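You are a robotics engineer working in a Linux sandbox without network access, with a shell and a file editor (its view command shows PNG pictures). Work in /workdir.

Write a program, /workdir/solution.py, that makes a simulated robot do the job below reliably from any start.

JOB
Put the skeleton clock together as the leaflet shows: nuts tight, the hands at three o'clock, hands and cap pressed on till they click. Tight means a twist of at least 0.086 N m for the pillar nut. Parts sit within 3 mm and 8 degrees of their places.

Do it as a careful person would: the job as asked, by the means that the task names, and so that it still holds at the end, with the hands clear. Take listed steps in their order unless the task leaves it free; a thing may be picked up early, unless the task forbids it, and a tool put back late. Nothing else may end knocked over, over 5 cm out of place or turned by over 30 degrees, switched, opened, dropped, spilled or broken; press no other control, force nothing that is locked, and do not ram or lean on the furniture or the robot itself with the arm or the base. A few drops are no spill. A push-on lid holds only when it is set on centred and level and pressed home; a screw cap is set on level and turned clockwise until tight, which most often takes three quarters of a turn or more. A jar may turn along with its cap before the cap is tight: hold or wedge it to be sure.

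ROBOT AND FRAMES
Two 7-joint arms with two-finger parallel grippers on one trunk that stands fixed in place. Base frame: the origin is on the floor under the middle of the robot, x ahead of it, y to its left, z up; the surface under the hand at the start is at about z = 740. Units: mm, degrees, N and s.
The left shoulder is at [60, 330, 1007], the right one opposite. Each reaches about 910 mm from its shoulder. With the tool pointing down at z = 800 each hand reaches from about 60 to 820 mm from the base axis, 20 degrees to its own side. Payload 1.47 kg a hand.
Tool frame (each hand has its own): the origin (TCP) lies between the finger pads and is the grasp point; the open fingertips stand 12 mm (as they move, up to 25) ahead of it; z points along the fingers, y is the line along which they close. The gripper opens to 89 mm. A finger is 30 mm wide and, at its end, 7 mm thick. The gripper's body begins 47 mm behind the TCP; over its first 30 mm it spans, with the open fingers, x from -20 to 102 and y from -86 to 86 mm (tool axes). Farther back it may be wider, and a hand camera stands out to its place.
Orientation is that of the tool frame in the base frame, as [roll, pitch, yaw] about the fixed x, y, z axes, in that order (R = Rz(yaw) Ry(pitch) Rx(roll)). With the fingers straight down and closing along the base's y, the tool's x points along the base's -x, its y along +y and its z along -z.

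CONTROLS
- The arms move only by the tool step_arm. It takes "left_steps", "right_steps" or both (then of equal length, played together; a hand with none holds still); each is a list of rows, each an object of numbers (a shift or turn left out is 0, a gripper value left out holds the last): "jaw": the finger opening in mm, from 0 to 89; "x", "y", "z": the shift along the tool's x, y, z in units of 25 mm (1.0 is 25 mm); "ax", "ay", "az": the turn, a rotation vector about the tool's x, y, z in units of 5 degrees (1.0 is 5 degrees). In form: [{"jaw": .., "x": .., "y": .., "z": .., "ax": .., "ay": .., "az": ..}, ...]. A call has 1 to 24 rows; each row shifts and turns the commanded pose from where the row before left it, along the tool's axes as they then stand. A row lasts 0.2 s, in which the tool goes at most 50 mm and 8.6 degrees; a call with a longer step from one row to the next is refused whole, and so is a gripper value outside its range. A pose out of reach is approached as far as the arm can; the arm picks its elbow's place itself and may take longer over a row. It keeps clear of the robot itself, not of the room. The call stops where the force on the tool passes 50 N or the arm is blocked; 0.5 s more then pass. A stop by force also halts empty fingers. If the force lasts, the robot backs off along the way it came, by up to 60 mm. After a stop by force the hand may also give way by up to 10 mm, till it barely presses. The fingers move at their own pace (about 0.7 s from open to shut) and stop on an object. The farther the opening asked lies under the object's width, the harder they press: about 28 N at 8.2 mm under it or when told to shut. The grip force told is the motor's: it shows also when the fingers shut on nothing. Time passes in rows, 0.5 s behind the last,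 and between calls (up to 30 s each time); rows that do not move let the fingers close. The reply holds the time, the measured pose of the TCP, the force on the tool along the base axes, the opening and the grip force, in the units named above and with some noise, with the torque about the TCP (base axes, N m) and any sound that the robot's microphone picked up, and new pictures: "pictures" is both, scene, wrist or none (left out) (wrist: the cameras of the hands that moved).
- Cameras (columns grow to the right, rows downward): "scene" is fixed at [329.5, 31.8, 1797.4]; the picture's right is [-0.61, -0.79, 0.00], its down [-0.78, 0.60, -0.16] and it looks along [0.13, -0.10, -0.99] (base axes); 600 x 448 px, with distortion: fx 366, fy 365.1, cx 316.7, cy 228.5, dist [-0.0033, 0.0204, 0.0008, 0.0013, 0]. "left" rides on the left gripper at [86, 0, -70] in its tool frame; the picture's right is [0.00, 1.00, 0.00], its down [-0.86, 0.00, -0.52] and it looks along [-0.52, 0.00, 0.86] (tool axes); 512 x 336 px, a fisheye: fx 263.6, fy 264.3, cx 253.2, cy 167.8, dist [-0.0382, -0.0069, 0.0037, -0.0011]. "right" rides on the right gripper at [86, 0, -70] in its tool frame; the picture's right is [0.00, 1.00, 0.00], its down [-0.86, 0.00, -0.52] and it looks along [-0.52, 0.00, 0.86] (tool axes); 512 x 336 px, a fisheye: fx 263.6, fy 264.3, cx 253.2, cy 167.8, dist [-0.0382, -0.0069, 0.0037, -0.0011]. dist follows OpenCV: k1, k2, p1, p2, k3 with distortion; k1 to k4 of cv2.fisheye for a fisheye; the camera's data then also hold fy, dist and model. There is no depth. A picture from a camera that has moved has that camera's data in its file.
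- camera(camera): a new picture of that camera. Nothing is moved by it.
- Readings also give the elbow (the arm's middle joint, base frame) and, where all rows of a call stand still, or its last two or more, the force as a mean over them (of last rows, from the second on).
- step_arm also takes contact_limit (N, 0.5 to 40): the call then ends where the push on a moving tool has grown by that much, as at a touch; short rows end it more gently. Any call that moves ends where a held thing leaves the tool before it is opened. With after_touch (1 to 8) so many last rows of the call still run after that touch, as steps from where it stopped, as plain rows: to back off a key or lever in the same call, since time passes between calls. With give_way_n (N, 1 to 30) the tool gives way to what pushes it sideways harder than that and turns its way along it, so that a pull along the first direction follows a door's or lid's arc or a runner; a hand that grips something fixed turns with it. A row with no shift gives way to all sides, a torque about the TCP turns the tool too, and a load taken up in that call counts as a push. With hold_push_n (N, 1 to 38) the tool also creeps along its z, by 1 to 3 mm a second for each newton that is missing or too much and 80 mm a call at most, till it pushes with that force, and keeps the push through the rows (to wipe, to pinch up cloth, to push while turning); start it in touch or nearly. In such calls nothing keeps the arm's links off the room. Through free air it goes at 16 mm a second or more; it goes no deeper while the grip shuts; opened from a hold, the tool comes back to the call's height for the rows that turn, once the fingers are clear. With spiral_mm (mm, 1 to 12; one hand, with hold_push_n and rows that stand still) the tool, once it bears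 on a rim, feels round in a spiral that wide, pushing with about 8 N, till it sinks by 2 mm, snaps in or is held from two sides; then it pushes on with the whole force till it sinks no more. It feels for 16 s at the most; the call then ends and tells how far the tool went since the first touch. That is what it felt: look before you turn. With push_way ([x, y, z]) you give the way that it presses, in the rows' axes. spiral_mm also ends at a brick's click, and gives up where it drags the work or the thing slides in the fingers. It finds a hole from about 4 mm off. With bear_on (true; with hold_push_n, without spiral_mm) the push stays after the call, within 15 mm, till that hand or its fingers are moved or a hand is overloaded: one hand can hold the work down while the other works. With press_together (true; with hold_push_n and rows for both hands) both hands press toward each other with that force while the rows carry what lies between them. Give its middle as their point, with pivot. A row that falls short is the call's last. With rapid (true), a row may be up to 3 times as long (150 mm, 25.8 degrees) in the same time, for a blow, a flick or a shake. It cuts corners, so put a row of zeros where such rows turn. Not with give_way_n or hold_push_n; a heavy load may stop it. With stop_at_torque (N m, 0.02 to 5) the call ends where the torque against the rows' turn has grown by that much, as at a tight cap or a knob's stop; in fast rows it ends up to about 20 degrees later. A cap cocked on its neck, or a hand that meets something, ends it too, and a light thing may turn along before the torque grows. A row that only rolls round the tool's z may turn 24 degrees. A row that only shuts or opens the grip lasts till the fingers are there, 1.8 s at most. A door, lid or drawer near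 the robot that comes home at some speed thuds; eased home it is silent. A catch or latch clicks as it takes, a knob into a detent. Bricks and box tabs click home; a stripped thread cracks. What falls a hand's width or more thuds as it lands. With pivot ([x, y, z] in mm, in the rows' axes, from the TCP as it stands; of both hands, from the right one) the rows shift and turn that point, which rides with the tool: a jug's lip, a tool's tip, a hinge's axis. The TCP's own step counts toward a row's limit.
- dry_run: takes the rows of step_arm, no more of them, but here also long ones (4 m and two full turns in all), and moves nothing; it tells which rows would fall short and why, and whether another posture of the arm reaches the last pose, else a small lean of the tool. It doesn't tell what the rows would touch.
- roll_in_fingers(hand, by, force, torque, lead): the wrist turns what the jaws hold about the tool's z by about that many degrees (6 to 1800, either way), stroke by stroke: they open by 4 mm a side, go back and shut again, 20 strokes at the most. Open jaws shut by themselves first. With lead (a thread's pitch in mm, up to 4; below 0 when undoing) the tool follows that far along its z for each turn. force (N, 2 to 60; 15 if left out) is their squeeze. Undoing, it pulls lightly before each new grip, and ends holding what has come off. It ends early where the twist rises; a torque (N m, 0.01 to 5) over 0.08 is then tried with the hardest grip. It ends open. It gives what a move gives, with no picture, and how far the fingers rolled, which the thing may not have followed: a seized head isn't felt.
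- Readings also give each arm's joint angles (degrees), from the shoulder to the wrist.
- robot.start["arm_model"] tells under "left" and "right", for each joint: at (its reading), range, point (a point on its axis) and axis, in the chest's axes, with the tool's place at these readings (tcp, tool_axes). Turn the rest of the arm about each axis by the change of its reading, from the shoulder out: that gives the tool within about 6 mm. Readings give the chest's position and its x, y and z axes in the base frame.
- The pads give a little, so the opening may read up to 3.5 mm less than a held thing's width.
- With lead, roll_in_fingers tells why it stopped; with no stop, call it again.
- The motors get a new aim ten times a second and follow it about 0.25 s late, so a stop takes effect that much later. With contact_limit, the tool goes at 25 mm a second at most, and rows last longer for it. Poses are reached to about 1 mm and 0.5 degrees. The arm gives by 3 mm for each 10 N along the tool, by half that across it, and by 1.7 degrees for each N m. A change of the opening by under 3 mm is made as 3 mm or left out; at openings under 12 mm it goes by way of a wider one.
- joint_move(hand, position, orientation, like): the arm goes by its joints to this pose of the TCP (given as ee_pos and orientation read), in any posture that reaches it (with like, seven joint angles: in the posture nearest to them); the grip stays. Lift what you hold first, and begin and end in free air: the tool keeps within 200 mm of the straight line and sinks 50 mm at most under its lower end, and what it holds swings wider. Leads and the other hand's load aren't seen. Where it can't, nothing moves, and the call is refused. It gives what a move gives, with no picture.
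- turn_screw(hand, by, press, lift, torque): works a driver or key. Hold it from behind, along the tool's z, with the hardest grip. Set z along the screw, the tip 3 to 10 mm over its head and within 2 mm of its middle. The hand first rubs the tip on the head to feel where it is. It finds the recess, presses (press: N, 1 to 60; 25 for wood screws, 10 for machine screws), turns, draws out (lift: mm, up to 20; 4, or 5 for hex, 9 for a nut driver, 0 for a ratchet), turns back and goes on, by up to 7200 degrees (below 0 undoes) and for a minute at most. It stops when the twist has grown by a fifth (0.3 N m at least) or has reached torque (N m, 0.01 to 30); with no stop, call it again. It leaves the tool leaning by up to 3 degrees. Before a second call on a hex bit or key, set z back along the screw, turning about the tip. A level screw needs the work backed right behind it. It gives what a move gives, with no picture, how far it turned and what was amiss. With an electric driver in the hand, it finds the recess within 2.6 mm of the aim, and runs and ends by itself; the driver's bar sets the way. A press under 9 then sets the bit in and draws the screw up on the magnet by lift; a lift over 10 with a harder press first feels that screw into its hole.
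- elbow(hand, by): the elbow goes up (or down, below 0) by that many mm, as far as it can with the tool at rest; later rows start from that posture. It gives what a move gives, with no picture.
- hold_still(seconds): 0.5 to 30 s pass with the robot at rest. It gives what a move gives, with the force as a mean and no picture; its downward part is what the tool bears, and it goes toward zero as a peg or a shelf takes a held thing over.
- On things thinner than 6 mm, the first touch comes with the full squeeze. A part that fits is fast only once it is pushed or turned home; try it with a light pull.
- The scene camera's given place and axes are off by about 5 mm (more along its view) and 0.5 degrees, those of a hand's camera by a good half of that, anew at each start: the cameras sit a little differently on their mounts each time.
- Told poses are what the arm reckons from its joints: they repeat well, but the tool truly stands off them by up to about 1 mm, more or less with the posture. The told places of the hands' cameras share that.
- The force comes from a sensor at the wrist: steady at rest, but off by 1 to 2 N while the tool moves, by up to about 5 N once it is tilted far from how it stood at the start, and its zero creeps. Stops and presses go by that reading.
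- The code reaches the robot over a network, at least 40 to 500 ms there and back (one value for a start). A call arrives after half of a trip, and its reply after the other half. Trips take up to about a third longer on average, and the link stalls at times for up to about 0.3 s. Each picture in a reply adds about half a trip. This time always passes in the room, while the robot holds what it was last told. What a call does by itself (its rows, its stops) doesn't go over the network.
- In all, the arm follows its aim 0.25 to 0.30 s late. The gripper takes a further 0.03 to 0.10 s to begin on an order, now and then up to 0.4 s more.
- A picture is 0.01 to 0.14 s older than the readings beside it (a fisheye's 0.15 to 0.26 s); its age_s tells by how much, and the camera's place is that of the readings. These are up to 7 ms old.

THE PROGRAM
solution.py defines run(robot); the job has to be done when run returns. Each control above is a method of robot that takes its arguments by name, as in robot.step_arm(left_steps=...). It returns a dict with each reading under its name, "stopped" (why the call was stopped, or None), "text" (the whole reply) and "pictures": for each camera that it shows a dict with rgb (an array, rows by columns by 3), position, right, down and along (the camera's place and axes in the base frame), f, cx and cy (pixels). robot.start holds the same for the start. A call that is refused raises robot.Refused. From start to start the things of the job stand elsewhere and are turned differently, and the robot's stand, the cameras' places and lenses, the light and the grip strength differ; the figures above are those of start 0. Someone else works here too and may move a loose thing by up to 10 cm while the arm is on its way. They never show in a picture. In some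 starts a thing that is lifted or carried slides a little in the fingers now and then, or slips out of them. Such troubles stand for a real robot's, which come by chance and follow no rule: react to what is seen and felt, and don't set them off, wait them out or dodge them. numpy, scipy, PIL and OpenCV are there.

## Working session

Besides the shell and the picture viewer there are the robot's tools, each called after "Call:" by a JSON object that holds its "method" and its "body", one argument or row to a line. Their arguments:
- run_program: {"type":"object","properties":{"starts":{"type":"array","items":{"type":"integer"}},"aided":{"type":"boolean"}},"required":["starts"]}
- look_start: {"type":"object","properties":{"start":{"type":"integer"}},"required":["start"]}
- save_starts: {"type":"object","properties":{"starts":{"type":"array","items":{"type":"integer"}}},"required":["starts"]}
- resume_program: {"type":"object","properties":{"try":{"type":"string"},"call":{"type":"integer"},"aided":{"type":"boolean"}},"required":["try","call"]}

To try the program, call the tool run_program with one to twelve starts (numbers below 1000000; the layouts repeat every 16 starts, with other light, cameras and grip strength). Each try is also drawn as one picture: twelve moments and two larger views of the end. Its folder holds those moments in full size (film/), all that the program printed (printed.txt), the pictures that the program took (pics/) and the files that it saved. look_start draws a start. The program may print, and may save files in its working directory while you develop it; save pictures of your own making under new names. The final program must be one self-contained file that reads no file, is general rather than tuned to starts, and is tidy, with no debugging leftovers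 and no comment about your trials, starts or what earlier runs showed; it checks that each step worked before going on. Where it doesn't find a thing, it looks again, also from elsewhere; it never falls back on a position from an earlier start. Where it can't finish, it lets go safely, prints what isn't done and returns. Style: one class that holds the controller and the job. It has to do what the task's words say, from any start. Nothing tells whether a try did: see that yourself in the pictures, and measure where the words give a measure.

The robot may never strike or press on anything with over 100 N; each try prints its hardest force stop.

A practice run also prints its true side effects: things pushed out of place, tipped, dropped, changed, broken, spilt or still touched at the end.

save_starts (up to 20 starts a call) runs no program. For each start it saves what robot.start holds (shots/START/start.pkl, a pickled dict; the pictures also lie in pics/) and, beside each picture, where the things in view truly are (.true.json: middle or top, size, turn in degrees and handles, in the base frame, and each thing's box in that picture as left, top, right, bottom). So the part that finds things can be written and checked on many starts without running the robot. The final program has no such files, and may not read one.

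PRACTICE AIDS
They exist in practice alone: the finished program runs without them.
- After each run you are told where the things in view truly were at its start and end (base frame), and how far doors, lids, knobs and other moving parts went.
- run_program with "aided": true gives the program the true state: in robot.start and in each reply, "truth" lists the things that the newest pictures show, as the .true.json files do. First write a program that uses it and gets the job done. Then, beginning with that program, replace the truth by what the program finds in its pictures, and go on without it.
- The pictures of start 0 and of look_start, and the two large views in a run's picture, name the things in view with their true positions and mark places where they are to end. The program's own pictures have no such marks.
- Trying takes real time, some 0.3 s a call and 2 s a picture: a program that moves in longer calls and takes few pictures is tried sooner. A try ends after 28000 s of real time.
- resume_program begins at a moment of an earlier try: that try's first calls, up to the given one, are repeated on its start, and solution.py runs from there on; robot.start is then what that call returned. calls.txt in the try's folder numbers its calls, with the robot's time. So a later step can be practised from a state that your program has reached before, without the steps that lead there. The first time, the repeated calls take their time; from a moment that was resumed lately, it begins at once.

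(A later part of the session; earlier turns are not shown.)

```bash
cd /workdir; echo "--- 7"; awk '/== small wheel/{f=1} f' runs/015_start7/log.txt | grep -v "^     [a-z]\|joints \|examine" | head -96 | sed 's/ J\[.*//' | cut -c1-150; echo "--- 1"; awk '/== blued anchor/{f=1} /== front/{exit} f' runs/015_start1/log.txt | sed 's/ J\[.*//' | cut -c1-150
```

```text
--- 7
== small wheel [c428 t1224 cpu63]
   -> right small wheel [443.6 164.5 739.9] y-43.6 t0.0 s0.67 (err [-0.  1. -0.] y104.0 t0) [c434 t1234 cpu64]
  grasp small wheel right w 12 jaw 28 tilt 0 roll -6 cost 0.0
    grasp c436 [0.3 0.5 0.1] [-0.  -0.   0.5] s0.58 L241
   held 11.5 [-0.6 -0.2 -0.5] [ 0.1 -0.4  0.2]
    line_up c443 [ 0.2 -0.4  0.2] [-0.2 -0.1  0. ] s0.73 L112
    check_clock c443 [-0.5  0.7  0.2] [0. 0. 0.] s0.55 L2813
    slide to 7.0: 7.2 [ 0.5 -0.1] [ 0.  -0.7  0.2]
    slide to -1.5: -0.0 [0.4 0.1] [-1.3 -1.7  4. ]
    confirm c450 [ 0.4 -0.1 -1. ] [-0.3 -0.1  0.3] s0.55 L240
    slide to -3.5: 1.2 [-0.  -0.1] [ 0.2 -0.6  1.2]
  DONE small wheel [577.1  75.4 804.2] y-89.3 t0.1 s0.67 (err [-1.  1. -0.] y163.0 t0) [c457 t1270 cpu64]
== hour wheel [c457 t1270 cpu64]
   -> right hour wheel [ 618.2 -220.   748.5] y-0.5 t0.1 s0.60 (err [0. 1. 1.] y52.0 t0) [c463 t1280 cpu66]
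  grasp hour wheel right w 12 jaw 28 tilt 0 roll 3 cost 0.0
    grasp c465 [ 0.4 -0.1  0. ] [-0.   0.  -0.7] s0.65 L393
   held 12.0 [-0.3  0.  -0.1] [-0.2 -0.6  0.3]
    line_up c472 [1.4 0.6 0.6] [ 0.8 -1.2  0. ] s0.58 L303
    check_clock c472 [-0.2  0.1  0. ] [ 0.   0.1 -0. ] s0.57 L2895
    slide to 45.0: 46.0 [ 1.2 -0.1] [ 2.7 -0.1  1.3]
    slide to -1.5: 1.1 [1.  0.1] [3.7 0.9 2.2]
    confirm c479 [ 0.3 -0.1  1.3] [-0.   0.4  0.1] s0.68 L373
    slide to -3.5: 1.3 [-0.   0.1] [-0.1 -1.   1.1]
  DONE hour wheel [589.6  51.3 804. ] y-89.4 t0.1 s0.60 (err [-0.  1.  0.] y68.0 t0) [c486 t1320 cpu67]
== enamel dial [c486 t1320 cpu67]
   -> left enamel dial [572.  258.7 752.7] y-90.0 t0.0 s0.65 (err [-0.  1.  1.] y-90.0 t0) [c496 t1337 cpu67]
  grasp enamel dial left w 33.6 jaw 49.6 tilt 0 roll -15 cost 0.0
    grasp c498 [ 0.4 -0.9 -0. ] [-0.1 -0.1  0.1] s0.58 L1094
   held 33.6 [0.3 0.2 0.2] [ 0.7 -0.4  0. ]
    line_up c505 [-0.2  1.5 -1.2] [ 0.9  0.9 -1.2] s0.52 L1075
    check_clock c505 [ 0.7 -0.7  0.1] [ 0.2  0.1 -0.5] s0.59 L1927
    slide to 2.0: 6.5 [-0.4  0.5] [ 0.5  0.5 -0.1]
    slide to 2.0: 6.3 [ 0.4 -0.3] [ 0.   0.3 -0.1]
    slide to 2.0: 7.5 [ 0.8 -0.6] [-0.2  0.1  1.3]
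    slide to 2.0: 5.9 [0.6 1. ] [ 0.5  0.2 -0.3]
    slide to 2.0: 7.3 [0.7 0.4] [-0.2 -0.3  0.4]
    slide to 2.0: 0.8 [-0.1  0.5] [-0.2 -0.2 -1.1]
    slide to -1.5: -0.9 [0.5 0.2] [-0.5  0.2  1.7]
    confirm c533 [-0.5  1.5 -2.7] [0.1 0.1 0.1] s0.61 L1022
  DONE enamel dial [590.4  50.3 820.1] y-89.8 t0.2 s0.65 (err [0. 0. 0.] y-90.0 t0) [c533 t1389 cpu68]
== hour hand [c533 t1389 cpu68]
   -> left hour hand [372.8  19.4 739.8] y47.1 t0.0 s0.75 (err [-0. -0.  0.] y47.0 t0) [c539 t1400 cpu69]
  grasp hour hand left w 13.4 jaw 29.4 tilt 0 roll 77 cost 0.0
    grasp c541 [0.2 0.4 0. ] [-0.  -0.  -0.2] s0.82 L268
   held 13.2 [-0.   0.1 -0.4] [ 0.2 -0.6 -0.3]
    line_up c548 [-0.8 -0.   0.4] [ 0.7 -0.2 -0. ] s0.57 L316
    check_clock c548 [-0.9  0.1 -0.4] [-0.1  0.2  0.2] s0.44 L3216
    slide to 19.5: 19.2 [ 0.  -0.2] [-0.3 -1.5  0. ]
    slide to -1.5: 1.7 [ 0.1 -0.5] [-2.4 -0.1  4.8]
    confirm c555 [ 0.1 -0.8 -0.1] [ 0.3 -0.3  0.3] s0.74 L252
    slide to -3.5: 2.7 [ 0.1 -0.3] [0.  0.  0.9]
    heard snap
    push 14 [590.2  50.3 863.2] y-104.7 t179.9 [-6.5  2.5 14.1]
!! Setback: the arm fell short of its goal
== hour hand [c567 t1445 cpu70]
   -> left hour hand [589.8  50.2 828.9] y-88.8 t0.2 s0.62 (err [ 0.  1. -1.] y-89.0 t0) [c575 t1456 cpu70]
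  grasp hour hand left w 13.4 jaw 29.4 tilt 0 roll -46 cost 0.0
    grasp c577 [-0.2 -0.4  0. ] [ 0.   0.  -0.1] s0.63 L247
   held 13.2 [ 0.7 -0.8 -0.5] [ 1.8 -0.3 -0.2]
    heard pop
    line_up c588 [-0.5  0.8  0.6] [2.9 0.5 1.4] s0.63 L318
    check_clock c588 [-3.1  1.2 -0.2] [0.1 0.1 0.7] s0.40 L3030
    slide to 19.5: 20.0 [-0.9  0.3] [-2.9  0.4  1.5]
    slide to -1.5: 1.7 [-0.7  0.1] [-3.   1.3  2. ]
    confirm c597 [-0.8 -0.3  0.1] [0.1 0.1 0.6] s0.67 L250
    slide to -3.5: 2.4 [ 0.8 -0.3] [ 0.  -0.5  0.2]
    heard snap
    push 14 [588.1  49.5 863.1] y-75.0 t179.8 [-4.8  2.8 13.2]
  DONE hour hand [586.4  51.8 829.3] y-88.8 t0.2 s0.62 (err [ 1.  0. -0.] y-88.0 t0) [c610 t1504 cpu71]
== minute hand [c610 t1504 cpu71]
   -> left minute hand [740.6   6.2 739.7] y4.5 t0.1 s0.81 (err [-0.  0.  0.] y5.0 t0) [c616 t1514 cpu74]
  grasp minute hand left w 13.4 jaw 29.4 tilt 12 roll -0 cost 4.7
    grasp c618 [-0.1  0.2 -0. ] [ 0.   0.  -0.2] s0.80 L200
   held 13.2 [ 0.  -0.6 -0.6] [ 0.2 -0.5  0.2]
  place [348.1 -33.2 740. ] y-30.2 t0.2 tool tilt 12 roll -9
== minute hand [c628 t1541 cpu75]
   -> left minute hand [347.8 -33.2 739.8] y-30.6 t0.0 s0.73 (err [-0.  0.  0.] y-30.0 t0) [c634 t1552 cpu77]
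  grasp minute hand left w 13.4 jaw 29.4 tilt 0 roll 81 cost 0.0
    grasp c636 [ 0.   0.  -0.1] [-0.  -0.  -0.1] s0.79 L353
   held 13.2 [-0.3 -0.8 -0.7] [ 0.  -0.6 -0.1]
    line_up c643 [-0.4 -0.5  0.2] [0.4 0.8 0.9] s0.61 L422
    check_clock c643 [-0.3 -0.3  0.3] [ 0.1  0.2 -0.7] s0.55 L3241
    slide to 10.0: 14.9 [-0.   0.2] [ 0.2 -0.4 -0.4]
    slide to 10.0: 9.7 [-0.1  0.2] [-0.6 -2.   0.3]
    slide to -1.5: 0.4 [-0.1  0.1] [-1.7 -0.7  2.9]
    confirm c655 [0.4 0.3 1. ] [0.1 0.1 0.5] s0.48 L347
    slide to -3.5: 1.7 [0.3 0.3] [-0.1 -0.7  0.8]
    push 14 [586.1  52.9 873.3] y-30.4 t179.9 [-4.7  2.6 13.5]
    heard snap
    push 26 [587.   51.3 872.2] y-30.4 t179.6 [-9.6  4.4 25.9]
    stop [c666 t1601 cpu77] stopped in row 1 (left hand): the held thing left the tool; the commanded pose is now the measured one [ 1.  -1.5  2.5]
!! Setback: stopped in row 1 (left hand): the held thing left the tool; the commanded pose is now the measured one
== minute hand [c666 t1601 cpu77]
   -> left minute hand [585.4  52.  839.2] y-90.2 t0.2 s0.37 (err [ 0. -4.  0.] y-84.0 t0) [c672 t1611 cpu77]
  grasp minute hand left w 13.4 jaw 29.4 tilt 0 roll 13 cost 0.0
    grasp c674 [ 0.8 -0.1  0. ] [0.  0.  0.5] s0.31 L337
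--- 1
== blued anchor [c208 t417 cpu41]
  examine blued anchor [752.4 -59.5 740.1] y113.1 t0.0 s0.66 (err [ 1. -1.  1.] y112.0 t0)
   -> right blued anchor [752.6 -59.5 739.7] y112.3 t0.0 s0.63 (err [ 1. -1.  0.] y112.0 t0) [c214 t429 cpu44]
  grasp blued anchor right w 12.0 jaw 28.0 tilt 12 roll -31 cost 2.5
    grasp c216 [ 0.4 -0.1  0. ] [0.  0.  0.6] s0.75 L250
   held 12.0 [-0.7  0.1 -0.5] [ 0.4 -0.3  0.1]
  place [ 716.1 -357.8  740. ] y120.1 t0.1 tool tilt 12 roll 3
== blued anchor [c226 t456 cpu45]
  examine blued anchor [ 716.1 -357.9  740. ] y120.3 t0.0 s0.63 (err [ 2. -1.  1.] y120.0 t0)
   -> right blued anchor [ 715.3 -358.2  739.6] y119.8 t0.0 s0.65 (err [ 1. -1.  0.] y120.0 t0) [c232 t468 cpu48]
  grasp blued anchor right w 12 jaw 28 tilt 0 roll -88 cost 0.0
    grasp c234 [-0.2 -1.  -0. ] [0.  0.  0.7] s0.68 L269
   held 12.0 [ 0.3  0.1 -1. ] [ 0.5 -0.1  1.2]
    line_up c241 [-0.2  0.6 -0.3] [ 3.7 -0.9  0.4] s0.59 L219
    check_clock c241 [-0.4  0.  -0. ] [ 0.1 -0.  -0. ] s0.62 L2265
    slide to 34.7: 34.3 [ 0.2 -0.7] [-0.4 -0.3 -0.3]
    slide to -1.5: -0.9 [0.  0.8] [-0.4  2.2  0.7]
    confirm c248 [-0.1  0.4 -0.2] [-0.3  0.6  0.1] s0.55 L259
    slide to -3.5: 0.9 [0.3 0.4] [ 0.  -0.4  0.7]
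  DONE blued anchor [630.4  64.  759.1] y-89.9 t0.1 s0.65 (err [1. 2. 1.] y-91.0 t0) [c255 t512 cpu49]
```

```bash
cd /workdir; ls; wc -l src/*.py; cat mk.sh; cat dev/ed.py
```

```text
dev
mk.sh
pics
runs
shots
solution.py
src
start0
v
   76 src/a_geom.py
  117 src/b_arm.py
  130 src/c_shapes.py
  110 src/d_kit.py
  140 src/e_vision.py
  291 src/f_search.py
  137 src/g_plan.py
  637 src/h_job.py
 1638 total
#!/bin/sh
# mk.sh dev [try call] | final
cd /workdir; cat src/[a-h]_*.py > solution.py
if [ "$1" = dev ]; then cat dev/hooks.py >> solution.py; [ -n "$2" ] && echo "RESUME=('$2',$3)" >> solution.py; fi
python -c "import ast;ast.parse(open('solution.py').read())" && wc -l solution.py
def sub(f,a,b):
    f=f if '/' in f else __import__('glob').glob(f'/workdir/src/{f}_*.py')[0]
    s=open(f).read(); assert s.count(a)==1,(f,a,s.count(a)); open(f,'w').write(s.replace(a,b))
def method(name,new,f='/workdir/src/h_job.py',ind='    '):
    import re
    s=open(f).read();m=re.search(rf'^{ind}def {name}\(.*?(?=^{ind}def |^{ind}# ---|^def |^@|\Z)',s,re.S|re.M);assert m,name
    tail='\n' if ind else '\n\n'
    open(f,'w').write(s[:m.start()]+(new.strip('\n')+'\n'+tail if new.strip() else '')+s[m.end():])
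def func(f,name,new): method(name,new,__import__('glob').glob(f'/workdir/src/{f}_*.py')[0],'')
```

```bash
cd /workdir; sed -n 1,420p src/h_job.py
```

```text
# ---------------------------------------------------------------- the controller and the job

HOME = {hand: downward((310, 330 * side, 1000), 0) for hand, side in SIDE.items()}
SURVEY_LINES = {'right': (-350, -190, -30), 'left': (130, 290)}
SURVEY_POSTS = ((470, 0), (550, 20), (670, 31), (790, 31))          # the camera's x and the tool's lean
SURVEY_HEIGHT = 1000
WORK_AREA = np.array([[-390, -305], [310, 685]])                    # corners, from the peg board's middle
ROOM, CLEAR_HEIGHT = 18., 940.
NUT_TWIST, NUT_PITCH = .15, .8
PECKS = [(0, 0)] + [polar(radius, angle) for radius in (1.2, 2.3) for angle in (180, 0, 120, 300, 240, 60)]
ATTEMPTS = 14


class Clockmaker:
    """Puts the clock together, one arm at a time. A RuntimeError stands for a setback that may be tried again."""

    def __init__(self, robot):
        self.robot, self.state = robot, robot.start
        self.hand = self.aim = self.load = self.clock = None
        self.mounts = {hand: np.eye(4) for hand in SIDE}
        self.fixtures, self.parts, self.steps_left = {}, [], list(STEPS)
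        self.barred, self.failed_grips = [], []
        self.surveys, self.clicked = 0, False

    # ------------------------------------------------------------ what is known

    def tool(self):
        axes = Rotation.from_euler('xyz', self.state[self.hand + '_orientation'], degrees=True).as_matrix()
        return frame(self.state[self.hand + '_ee_pos'], axes)

    def jaw(self):
        return self.state[self.hand + '_grip_width']

    def things(self, *without):
        known = [self.clock, *self.fixtures.values(), *self.parts]
        return [thing for thing in known if thing and not any(thing is other for other in without)]

    def forget(self, part):
        self.parts = [other for other in self.parts if other is not part]

    def missing(self):
        names = [step.name for step in self.steps_left]
        for part in self.parts:
            names.remove(part.name)
        return names

    def work_area(self):
        return WORK_AREA + self.fixtures['peg board'].pose[:2, 3]

    # ------------------------------------------------------------ moving

    def order(self, control, **arguments):
        """Calls one of the robot's controls and tells why it stopped early, if it did."""
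        try:
            self.state = getattr(self.robot, control)(**arguments)
        except self.robot.Refused as refusal:
            raise RuntimeError(f'the robot refused {control}: {refusal}') from None
        self.clicked |= any(sound in str(self.state.get('heard')) for sound in ('snap', 'click'))
        if self.state['stopped']:
            self.aim = self.tool()
        return self.state['stopped'] or ''

    def play(self, poses=(), jaw=None, still=0, **options):
        """Takes the working hand through the poses and tells whether a touch ended that."""
        for first in range(0, max(len(poses), 1), 24):
            rows = rows_through(self.aim, poses[first:first + 24]) + [{} for _ in range(still)]
            if jaw is not None:
                rows[0]['jaw'] = float(jaw)
            self.aim = [self.aim, *poses[first:first + 24]][-1]
            stopped = self.order('step_arm', **{self.hand + '_steps': rows}, **options)
            if self.load and ('left the tool' in stopped or self.jaw() < self.load.width - 4):
                raise RuntimeError(f'the {self.let_go().name} slipped out of the fingers')
            if 'contact_limit' in options and 'as much as was asked' in stopped:
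                return True
            if stopped:
                raise RuntimeError(stopped)
            if np.greater(gap(self.tool(), self.aim), (12, 6)).any():
                self.aim = self.tool()
                raise RuntimeError('the arm fell short of its goal')
        return False

    def move(self, goal, step=45., jaw=None, route=None):
        """Goes to the goal, straight or by the route, and checks that it got there."""
        def arrived():
            return np.less(gap(self.tool(), goal), (2.5, 2)).all()

        for _ in range(3):
            self.play(route or between(self.hand, self.aim, goal, step), jaw)
            if not arrived():
                self.play(still=1)
            if arrived():
                self.aim = nudged(goal, .2 * twist_between(goal, self.tool()))
                return
            self.aim, route = self.tool(), None
        raise RuntimeError('the arm fell short of its goal')

    def joints(self):
        return self.state[self.hand + '_joint angles']

    def move_by_joints(self, goal, like):
        angles = Rotation.from_matrix(goal[:3, :3]).as_euler('xyz', degrees=True)
        self.order('joint_move', hand=self.hand, position=goal[:3, 3].tolist(), orientation=angles.tolist(), like=like)
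        self.aim = self.tool()

    def relax(self):
        """Takes an arm whose elbow has sunk or whose wrist has wound up back to its plain posture at home."""
        _, _, upper_arm, _, forearm, wrist, roll = self.joints()
        if max(abs(upper_arm), abs(forearm)) > 75 or wrist < 0 or abs(roll) > 165:
            heights = np.arange(self.aim[2, 3], CLEAR_HEIGHT, 20) + 20 - self.aim[2, 3]
            with contextlib.suppress(RuntimeError):
                self.play([drawn_in(self.hand, shift(z=height) @ self.aim, 25) for height in heights], still=1)
            self.move_by_joints(HOME[self.hand], HOME_JOINTS)

    def feel(self, goal, force, step=2.):
        return self.play(between(self.hand, self.aim, goal, step), contact_limit=force)

    def rise(self, height):
        self.move(drawn_in(self.hand, shift(z=height) @ self.aim, 3), 12)

    def back_off(self, distance):
        self.move(drawn_in(self.hand, self.aim @ shift(z=-distance), 3), 12)

    def set_jaw(self, jaw):
        self.play(jaw=jaw, still=1)

    def travel(self, goal, jaw=None):
        """Goes up, across and down to the goal, by the lowest way that keeps clear of everything."""
        def leg(*stations):
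            return [drawn_in(self.hand, pose, 3) for start, end in zip(stations, stations[1:])
                    for pose in between(self.hand, start, end, 35)]

        if not self.load:
            self.relax()
        things, width = self.things(), self.jaw() if jaw is None else jaw
        for inward, height in itertools.product((0, 160), (0, 830, 870, 910, 950, 1000)):
            first, last = (shift(z=max(height - end[2, 3], 0)) @ end for end in (self.aim, goal))
            ways = [shift(x=-inward * (end[0, 3] > 600)) @ end for end in (first, last)] if inward else []
            across = leg(first, *ways, last)
            if all(clearance(pose, width, things, self.load, ROOM) >= ROOM for pose in [first, *across]):
                break
        if height > self.aim[2, 3]:
            self.play(leg(self.aim, first))
        self.move(goal, jaw=jaw, route=across + (leg(last, goal) if height > goal[2, 3] else []))

    def park(self):
        self.travel(HOME[self.hand], WIDE_OPEN)
        self.move_by_joints(HOME[self.hand], HOME_JOINTS)

    def use(self, hand):
        if hand != self.hand:
            self.park()
            self.hand = hand
            self.aim = self.tool()

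    # ------------------------------------------------------------ looking

    def look(self):
        self.play(still=1, pictures='wrist')
        return view_from(self.state['pictures'][self.hand], self.tool(), self.jaw(), self.mounts[self.hand])

    def look_round(self, place, distance=175, angles=((-80, 28), (0, 28), (80, 28))):
        """Views of a place from several sides, each given by the tool's roll and the camera's slant."""
        views, outward = [], heading(place - SHOULDER[self.hand])
        for roll, slant in angles[::-1 if roll_of(self.hand, self.aim) > 0 else 1]:
            for farther, lean in itertools.product((0, 35, 80), range(0, 49, 6)):
                camera = (shift(*place) @ turn(Z, outward) @ turn(Y, -lean) @ downward((0, 0, 0), roll)
                          @ turn(Y, -slant) @ shift(z=-distance - farther))
                tool = camera @ turn(Y, CAMERA_PITCH) @ shift(*-CAMERA_AT)
                if reachable(self.hand, tool, 14) and clearance(tool, WIDE_OPEN, self.things(), floor=ROOM) > ROOM + 2:
                    self.travel(tool, WIDE_OPEN)
                    views.append(self.look())
                    break
        return views

    def scan(self):
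        """Views of the whole table by both hands, from other places each time."""
        views, aside = {}, (0, 55, -45)[self.surveys % 3]
        self.surveys += 1
        for hand in sorted(SIDE, key=lambda hand: hand != self.hand):
            self.use(hand)
            views[hand] = []
            for line, y in enumerate(SURVEY_LINES[hand]):
                for x, lean in SURVEY_POSTS[::-1 if line % 2 else 1]:
                    camera = downward((x - abs(aside) * .7, y + aside, SURVEY_HEIGHT), 0) @ turn(Y, lean)
                    self.travel(drawn_in(hand, camera @ shift(*-CAMERA_AT)), WIDE_OPEN)
                    views[hand].append(self.look())
        return views

    def find_large_things(self, views):
        """Finds the clock, the peg board, the rack, the dial and the plate, as far as they are still apart."""
        sheet, found = overview(views, np.array([620, 0, TABLE + 14]), (440, 600), 3.5), {}
        left = [step.name for step in self.steps_left]
        for name, shape, height, yaws in (('enamel dial', SHAPES['enamel dial'], 12, [0]),
                                          ('clock', CLOCK, 0, range(0, 45, 5)),
                                          ('peg board', PEG_BOARD, 0, range(0, 360, 4)),
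                                          ('front plate', SHAPES['front plate'], 12, range(0, 360, 6)),
                                          ('rack', RACK, 0, range(0, 360, 4))):
            if name not in LARGE or name in left:
                found[name] = find_large(name, shape, TABLE + height, yaws, sheet, views, list(found.values()),
                                         LOOSE if name in LARGE else STANDING)
        return found

    def calibrate_camera(self, survey_views):
        """Finds how the working hand's camera sits on its mount, from views all round the clock."""
        angles = ((-125, 42), (-65, 28), (0, 0), (0, 30), (65, 28), (125, 42))
        views = self.look_round(self.clock.pose[:3, 3] + 57 * Z, 235, angles)
        _, mount = calibrate([self.clock], views, np.eye(4), (6, 4, 3, 2, 2, 1.4, 1.4, 1, 1))
        seen = fit(CLOCK, self.clock.pose, views, STANDING, (), WIDE_SPANS)
        self.clock.pose, self.clock.share = seen.pose, seen.share
        _, self.mounts[self.hand] = calibrate([self.clock], views + survey_views, mount, (2, 1.4, 1, 1))

    def get_ready(self):
        for self.hand in SIDE:
            self.move_by_joints(HOME[self.hand], HOME_JOINTS)
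        scans = self.scan()
        views = [*scans['left'], *scans['right']]
        found = self.find_large_things(views)
        self.clock = found['clock']
        self.clock.pose = turned_clock(self.clock, views, ())
        self.fixtures = {'peg board': found['peg board'], 'rack': found['rack'], 'leaflet': find_leaflet(views)}
        for hand in sorted(SIDE, key=lambda hand: hand != self.hand):
            self.use(hand)
            self.calibrate_camera(scans[hand])
        self.take_stock(views)

    def take_stock(self, views):
        """Renews all that is known from views of the whole table."""
        found = self.find_large_things(views)
        self.fixtures.update({name: found[name] for name in ('peg board', 'rack')})
        self.parts = [part for part in self.parts if part.name in SMALL]
        for name in LARGE:
            if name in found and found[name].share > FAINT:
                self.parts.append(settle_large(found[name], views, self.things()))
        low, high = self.work_area()
        self.review(views, (low + high) / 2, (high - low) / 2, SMALL)

    def spots_in(self, views, centre, half):
        """Busy places in an area that no known thing accounts for."""
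        board, (low, high) = self.fixtures['peg board'], self.work_area()
        marks = carry(board.pose, [(*at, 0) for at in PEGS + list(itertools.product((133, -133), (80, -80)))])
        return [spot for spot in busy_spots(views, np.r_[centre, TABLE + 10], half, self.things(*self.parts))
                if (low < spot[:2]).all() and (spot[:2] < high).all()
                and np.linalg.norm((marks - spot)[:, :2], axis=1).min() > 6
                and not any(covers(thing, spot, 5) for thing in self.things(board))]

    def review(self, views, centre, half, names=()):
        """Checks the small parts known in an area, then looks there for those gone and the named ones, if missing."""
        names = list(names)
        for part in self.parts:
            close = views_of(views, middle_of(part), 4, [self.clock])
            if part.name in SMALL and len(close) > 1 and (np.abs(middle_of(part)[:2] - centre) < half).all():
                self.forget(part)
                result = settle(part.name, part.pose, close, self.things(), tilt_of(part.pose) > 9)
                self.parts += [result] * bool(result.share > FAINT)
                names += [part.name] * bool(result.share <= FAINT)
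        wanted = [name for name in self.missing() if name in names]
        if wanted:
            self.parts += search(wanted, self.spots_in(views, centre, half), views, self.things(), self.barred)

    def examine(self, part):
        """Looks closely where a part is thought to be. Gives it as now seen, or None if it isn't there."""
        place = carry(part.pose, part.shape.middle * (.4, .4, 1))
        reach = {hand: min(spare_reach(hand, downward(place + 60 * Z, 0)), 0) + 40 * (hand == self.hand) for hand in SIDE}
        self.use(max(SIDE, key=reach.get))
        views = self.look_round(place, 175 + 60 * (part.name in LARGE))
        self.forget(part)
        if part.name in LARGE:
            seen = [settle_large(part, views, self.things())]
        else:
            self.review(views, place[:2], (75, 75))
            spots = [place * (1, 1, 0) + (TABLE + 10) * Z] + self.spots_in(views, place[:2], (34, 34))[:3]
            seen = search([part.name], spots, views, self.things(), self.barred, part)
        if seen and seen[0].share > FAINT:
            self.parts += seen
            return seen[0]
        self.barred.append(part)
        self.review(views, place[:2], (140, 140), [part.name])
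        return None

    def hunt(self, name):
        """Searches the whole table for a part, then looks closely at the places that nothing accounts for."""
        views, (low, high) = sum(self.scan().values(), []), self.work_area()
        self.take_stock(views)
        spots = self.spots_in(views, (low + high) / 2, (high - low) / 2) if name in SMALL else []
        spots = [spot for spot in spots if not any(covers(part, spot, 9) for part in self.parts)]
        for _ in range(5):
            if spots and not any(part.name == name for part in self.parts):
                self.examine(thing_of(name, SHAPES[name], shift(*spots[0][:2], TABLE)))
                spots = [spot for spot in spots if np.linalg.norm(spot - spots[0]) > 60]

    def locate(self, name):
        """A part of this name, freshly seen from close by; the table is searched again if it is lost."""
        for _ in range(10):
            known = [part for part in self.parts if part.name == name]
            if known:
                part = self.examine(min(known, key=lambda part: tilt_of(part.pose) + part.pose[0, 3] / 20))
                if part:
                    return part
            else:
                if self.surveys % 2 == 0:
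                    self.barred = []
                self.hunt(name)
        raise LookupError(f'the {name} is nowhere to be seen')

    def check_clock(self, view, others):
        """Renews the clock's pose from the working hand's present view."""
        level = shift(*self.clock.pose[:2, 3], TABLE) @ turn(Z, heading(self.clock.pose[:, 0]))
        seen = fit(self.clock.shape, level, [view], STANDING, others)
        self.clock.share = seen.share
        if seen.share < CHANCE:
            raise RuntimeError('the clock is not where it was')
        self.clock.pose = seen.pose

    def find_clock(self):
        """Finds the clock anew, near where it stood or else anywhere on the table."""
        for attempt in range(3):
            centre = self.clock.pose[:3, 3]
            views = sum(self.scan().values(), []) if attempt else self.look_round(centre + 40 * Z, 260)
            sheet = overview(views, centre + 14 * Z, (260, 260), 3.5)
            found = find_large('clock', CLOCK, TABLE, range(0, 45, 5), sheet, views, ())
            self.clock.pose = turned_clock(thing_of('clock', self.clock.shape, found.pose), views, ())
            views = self.look_round(self.clock.pose[:3, 3] + 57 * Z, 235)
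            seen = fit(self.clock.shape, self.clock.pose, views, STANDING, (), WIDE_SPANS)
            self.clock.pose, self.clock.share = seen.pose, seen.share
            if seen.share > CHANCE:
                return
        raise LookupError('the clock is nowhere to be seen')

    # ------------------------------------------------------------ planning

    def seat_of(self, step):
        return self.clock.pose @ step.seat

    def reach_for(self, hand, step):
        """By how many mm this arm reaches beyond what the step needs."""
        tools = np.array([self.seat_of(step) @ grip.pose for grip in straight_grips(step.name)])
        return spare_reach(hand, shift(z=step.entry + 15) @ tools).max()

    def plan_fitting(self, part, step):
        """The best grip with which one hand can take the part straight to its seat, if there is one."""
        best, bound, grips = None, 60, straight_grips(part.name)
        for hand in SIDE if tilt_of(part.pose) < 10 else ():
            tools = [self.seat_of(step) @ grip.pose for grip in grips]
            seats = [stance(hand, tool, grip.width, self.things(part), (7,))[0]
                     if reachable(hand, shift(z=step.entry + 15) @ tool, 2) else np.inf for tool, grip in zip(tools, grips)]
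            for index, grip in enumerate(grips):
                fitting = index if part.name in KEYED else np.argmin(seats)
                cost, tool = seats[fitting] + 1.5 * (hand != self.hand), part.pose @ grip.pose
                if cost < bound and not any(np.less(gap(tool, failed), (8, 20)).all() for failed in self.failed_grips):
                    extra, jaw = stance(hand, tool, grip.width, self.things())
                    if cost + extra < bound:
                        bound, best = cost + extra, Record(hand=hand, grip=grip, jaw=jaw, fitting=grips[fitting].pose)
        return best

    def plan_staging(self, part, *without):
        """The best grip with which to stand the part up elsewhere, if there is one."""
        best = None
        for hand in sorted(SIDE, key=lambda hand: hand != self.hand):
            best = best_grip(hand, part, self.things(part, *without), best.cost - 2 if best else 70, self.failed_grips) or best
        return best

    def free_place(self):
        """A tool pose that lets the load down on bare table, where the arm that is to fit it can stand over it."""
        part, things, (low, high) = self.load.part, self.things(), self.work_area()
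        _, lean, height = setting_down(part.shape, Record(pose=inverse(self.load.pose), width=self.load.width))
        step = next(step for step in self.steps_left if step.name == part.name)
        places = np.array([(x, y, TABLE) for x in np.arange(max(low[0] + 70, 340), high[0] - 140, 25)
                           for y in np.arange(low[1] + 80, high[1] - 200, 25)])
        taken = cKDTree(np.vstack([carry(thing.pose, thing.shape.cloud)[:, :2] for thing in things]))
        room = taken.query(places[:, :2])[0] - part.shape.extent
        above = np.array([downward(place + 90 * Z, 0) for place in places])
        spare = {hand: np.minimum(spare_reach(hand, above), self.reach_for(hand, step) + 35) - 25 * (hand != self.hand)
                 for hand in SIDE}
        costs = (150 / np.clip(room, 1, 80) + np.linalg.norm(places - self.aim[:3, 3], axis=1) / 300
                 + np.maximum(45 - np.maximum(*spare.values()), 0) / 10 + 99 * (spare_reach(self.hand, above) < 0))
        options = []
        for index in np.argsort(costs)[:40:3]:
            for yaw in range(0, 360, 30):
                tool = downward((0, 0, 0), yaw) @ turn(Y, lean)
                tool[:3, 3] = places[index] + height * Z - carry(tool @ self.load.pose, part.shape.middle) * (1, 1, 0)
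                options.append((costs[index] + stance(self.hand, tool, self.load.width, things, (12,))[0]
                                + 50 * (rest_on(things, HUB, shift(*places[index]))[2, 3] > TABLE)
                                + 100 / max(clearance(shift(z=24) @ tool, self.load.width, things, self.load), 1), tool))
        return min(options, key=lambda option: option[0])[1]

    # ------------------------------------------------------------ handling

    def grasp(self, thing, plan):
        """Comes in along the fingers, after a last look, and shuts them; gives the tool pose that was aimed at."""
        self.use(plan.hand)
        tool, wide = thing.pose @ plan.grip.pose, min(plan.grip.width + 26, WIDE_OPEN)
        self.failed_grips.append(tool)
        back = next((back for back in (45, 65, 85) if clearance(tool @ shift(z=-back), wide, self.things()) > 6), 105)
        self.travel(drawn_in(self.hand, tool @ shift(z=-back), 3), wide)
        seen = fit(thing.shape, thing.pose, [self.look()], STANDING, self.things(thing))
        if seen.share < CHANCE - .05 or gap(seen.pose, thing.pose)[0] > 6:
            raise RuntimeError(f'the {thing.name} has moved')
        round_and_upright = thing.name in SMALL and thing.name not in KEYED and tilt_of(thing.pose) < 9
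        thing.pose = frame(seen.pose[:3, 3], (thing if round_and_upright else seen).pose[:3, :3])
        tool = thing.pose @ plan.grip.pose
        self.move(drawn_in(self.hand, tool @ shift(z=5 - back), 1), jaw=plan.jaw)
        self.feel(tool, 4, 2.5)
        if gap(self.tool(), tool)[0] < 3:
            self.set_jaw(0)
            if abs(self.jaw() - plan.grip.width) < 1.8:
                self.failed_grips.pop()
                return tool
            self.set_jaw(plan.jaw)
        self.back_off(30)
        raise RuntimeError(f'the fingers did not get hold of the {thing.name}')

    def pick(self, part, plan):
        aside = inverse(self.grasp(part, plan))
        offset = (inverse(self.tool()) @ inverse(aside))[1, 3]
        self.load = Record(part=part, pose=shift(y=-offset) @ inverse(self.tool()) @ part.pose, width=self.jaw())
        self.forget(part)
        self.rise(25)
```

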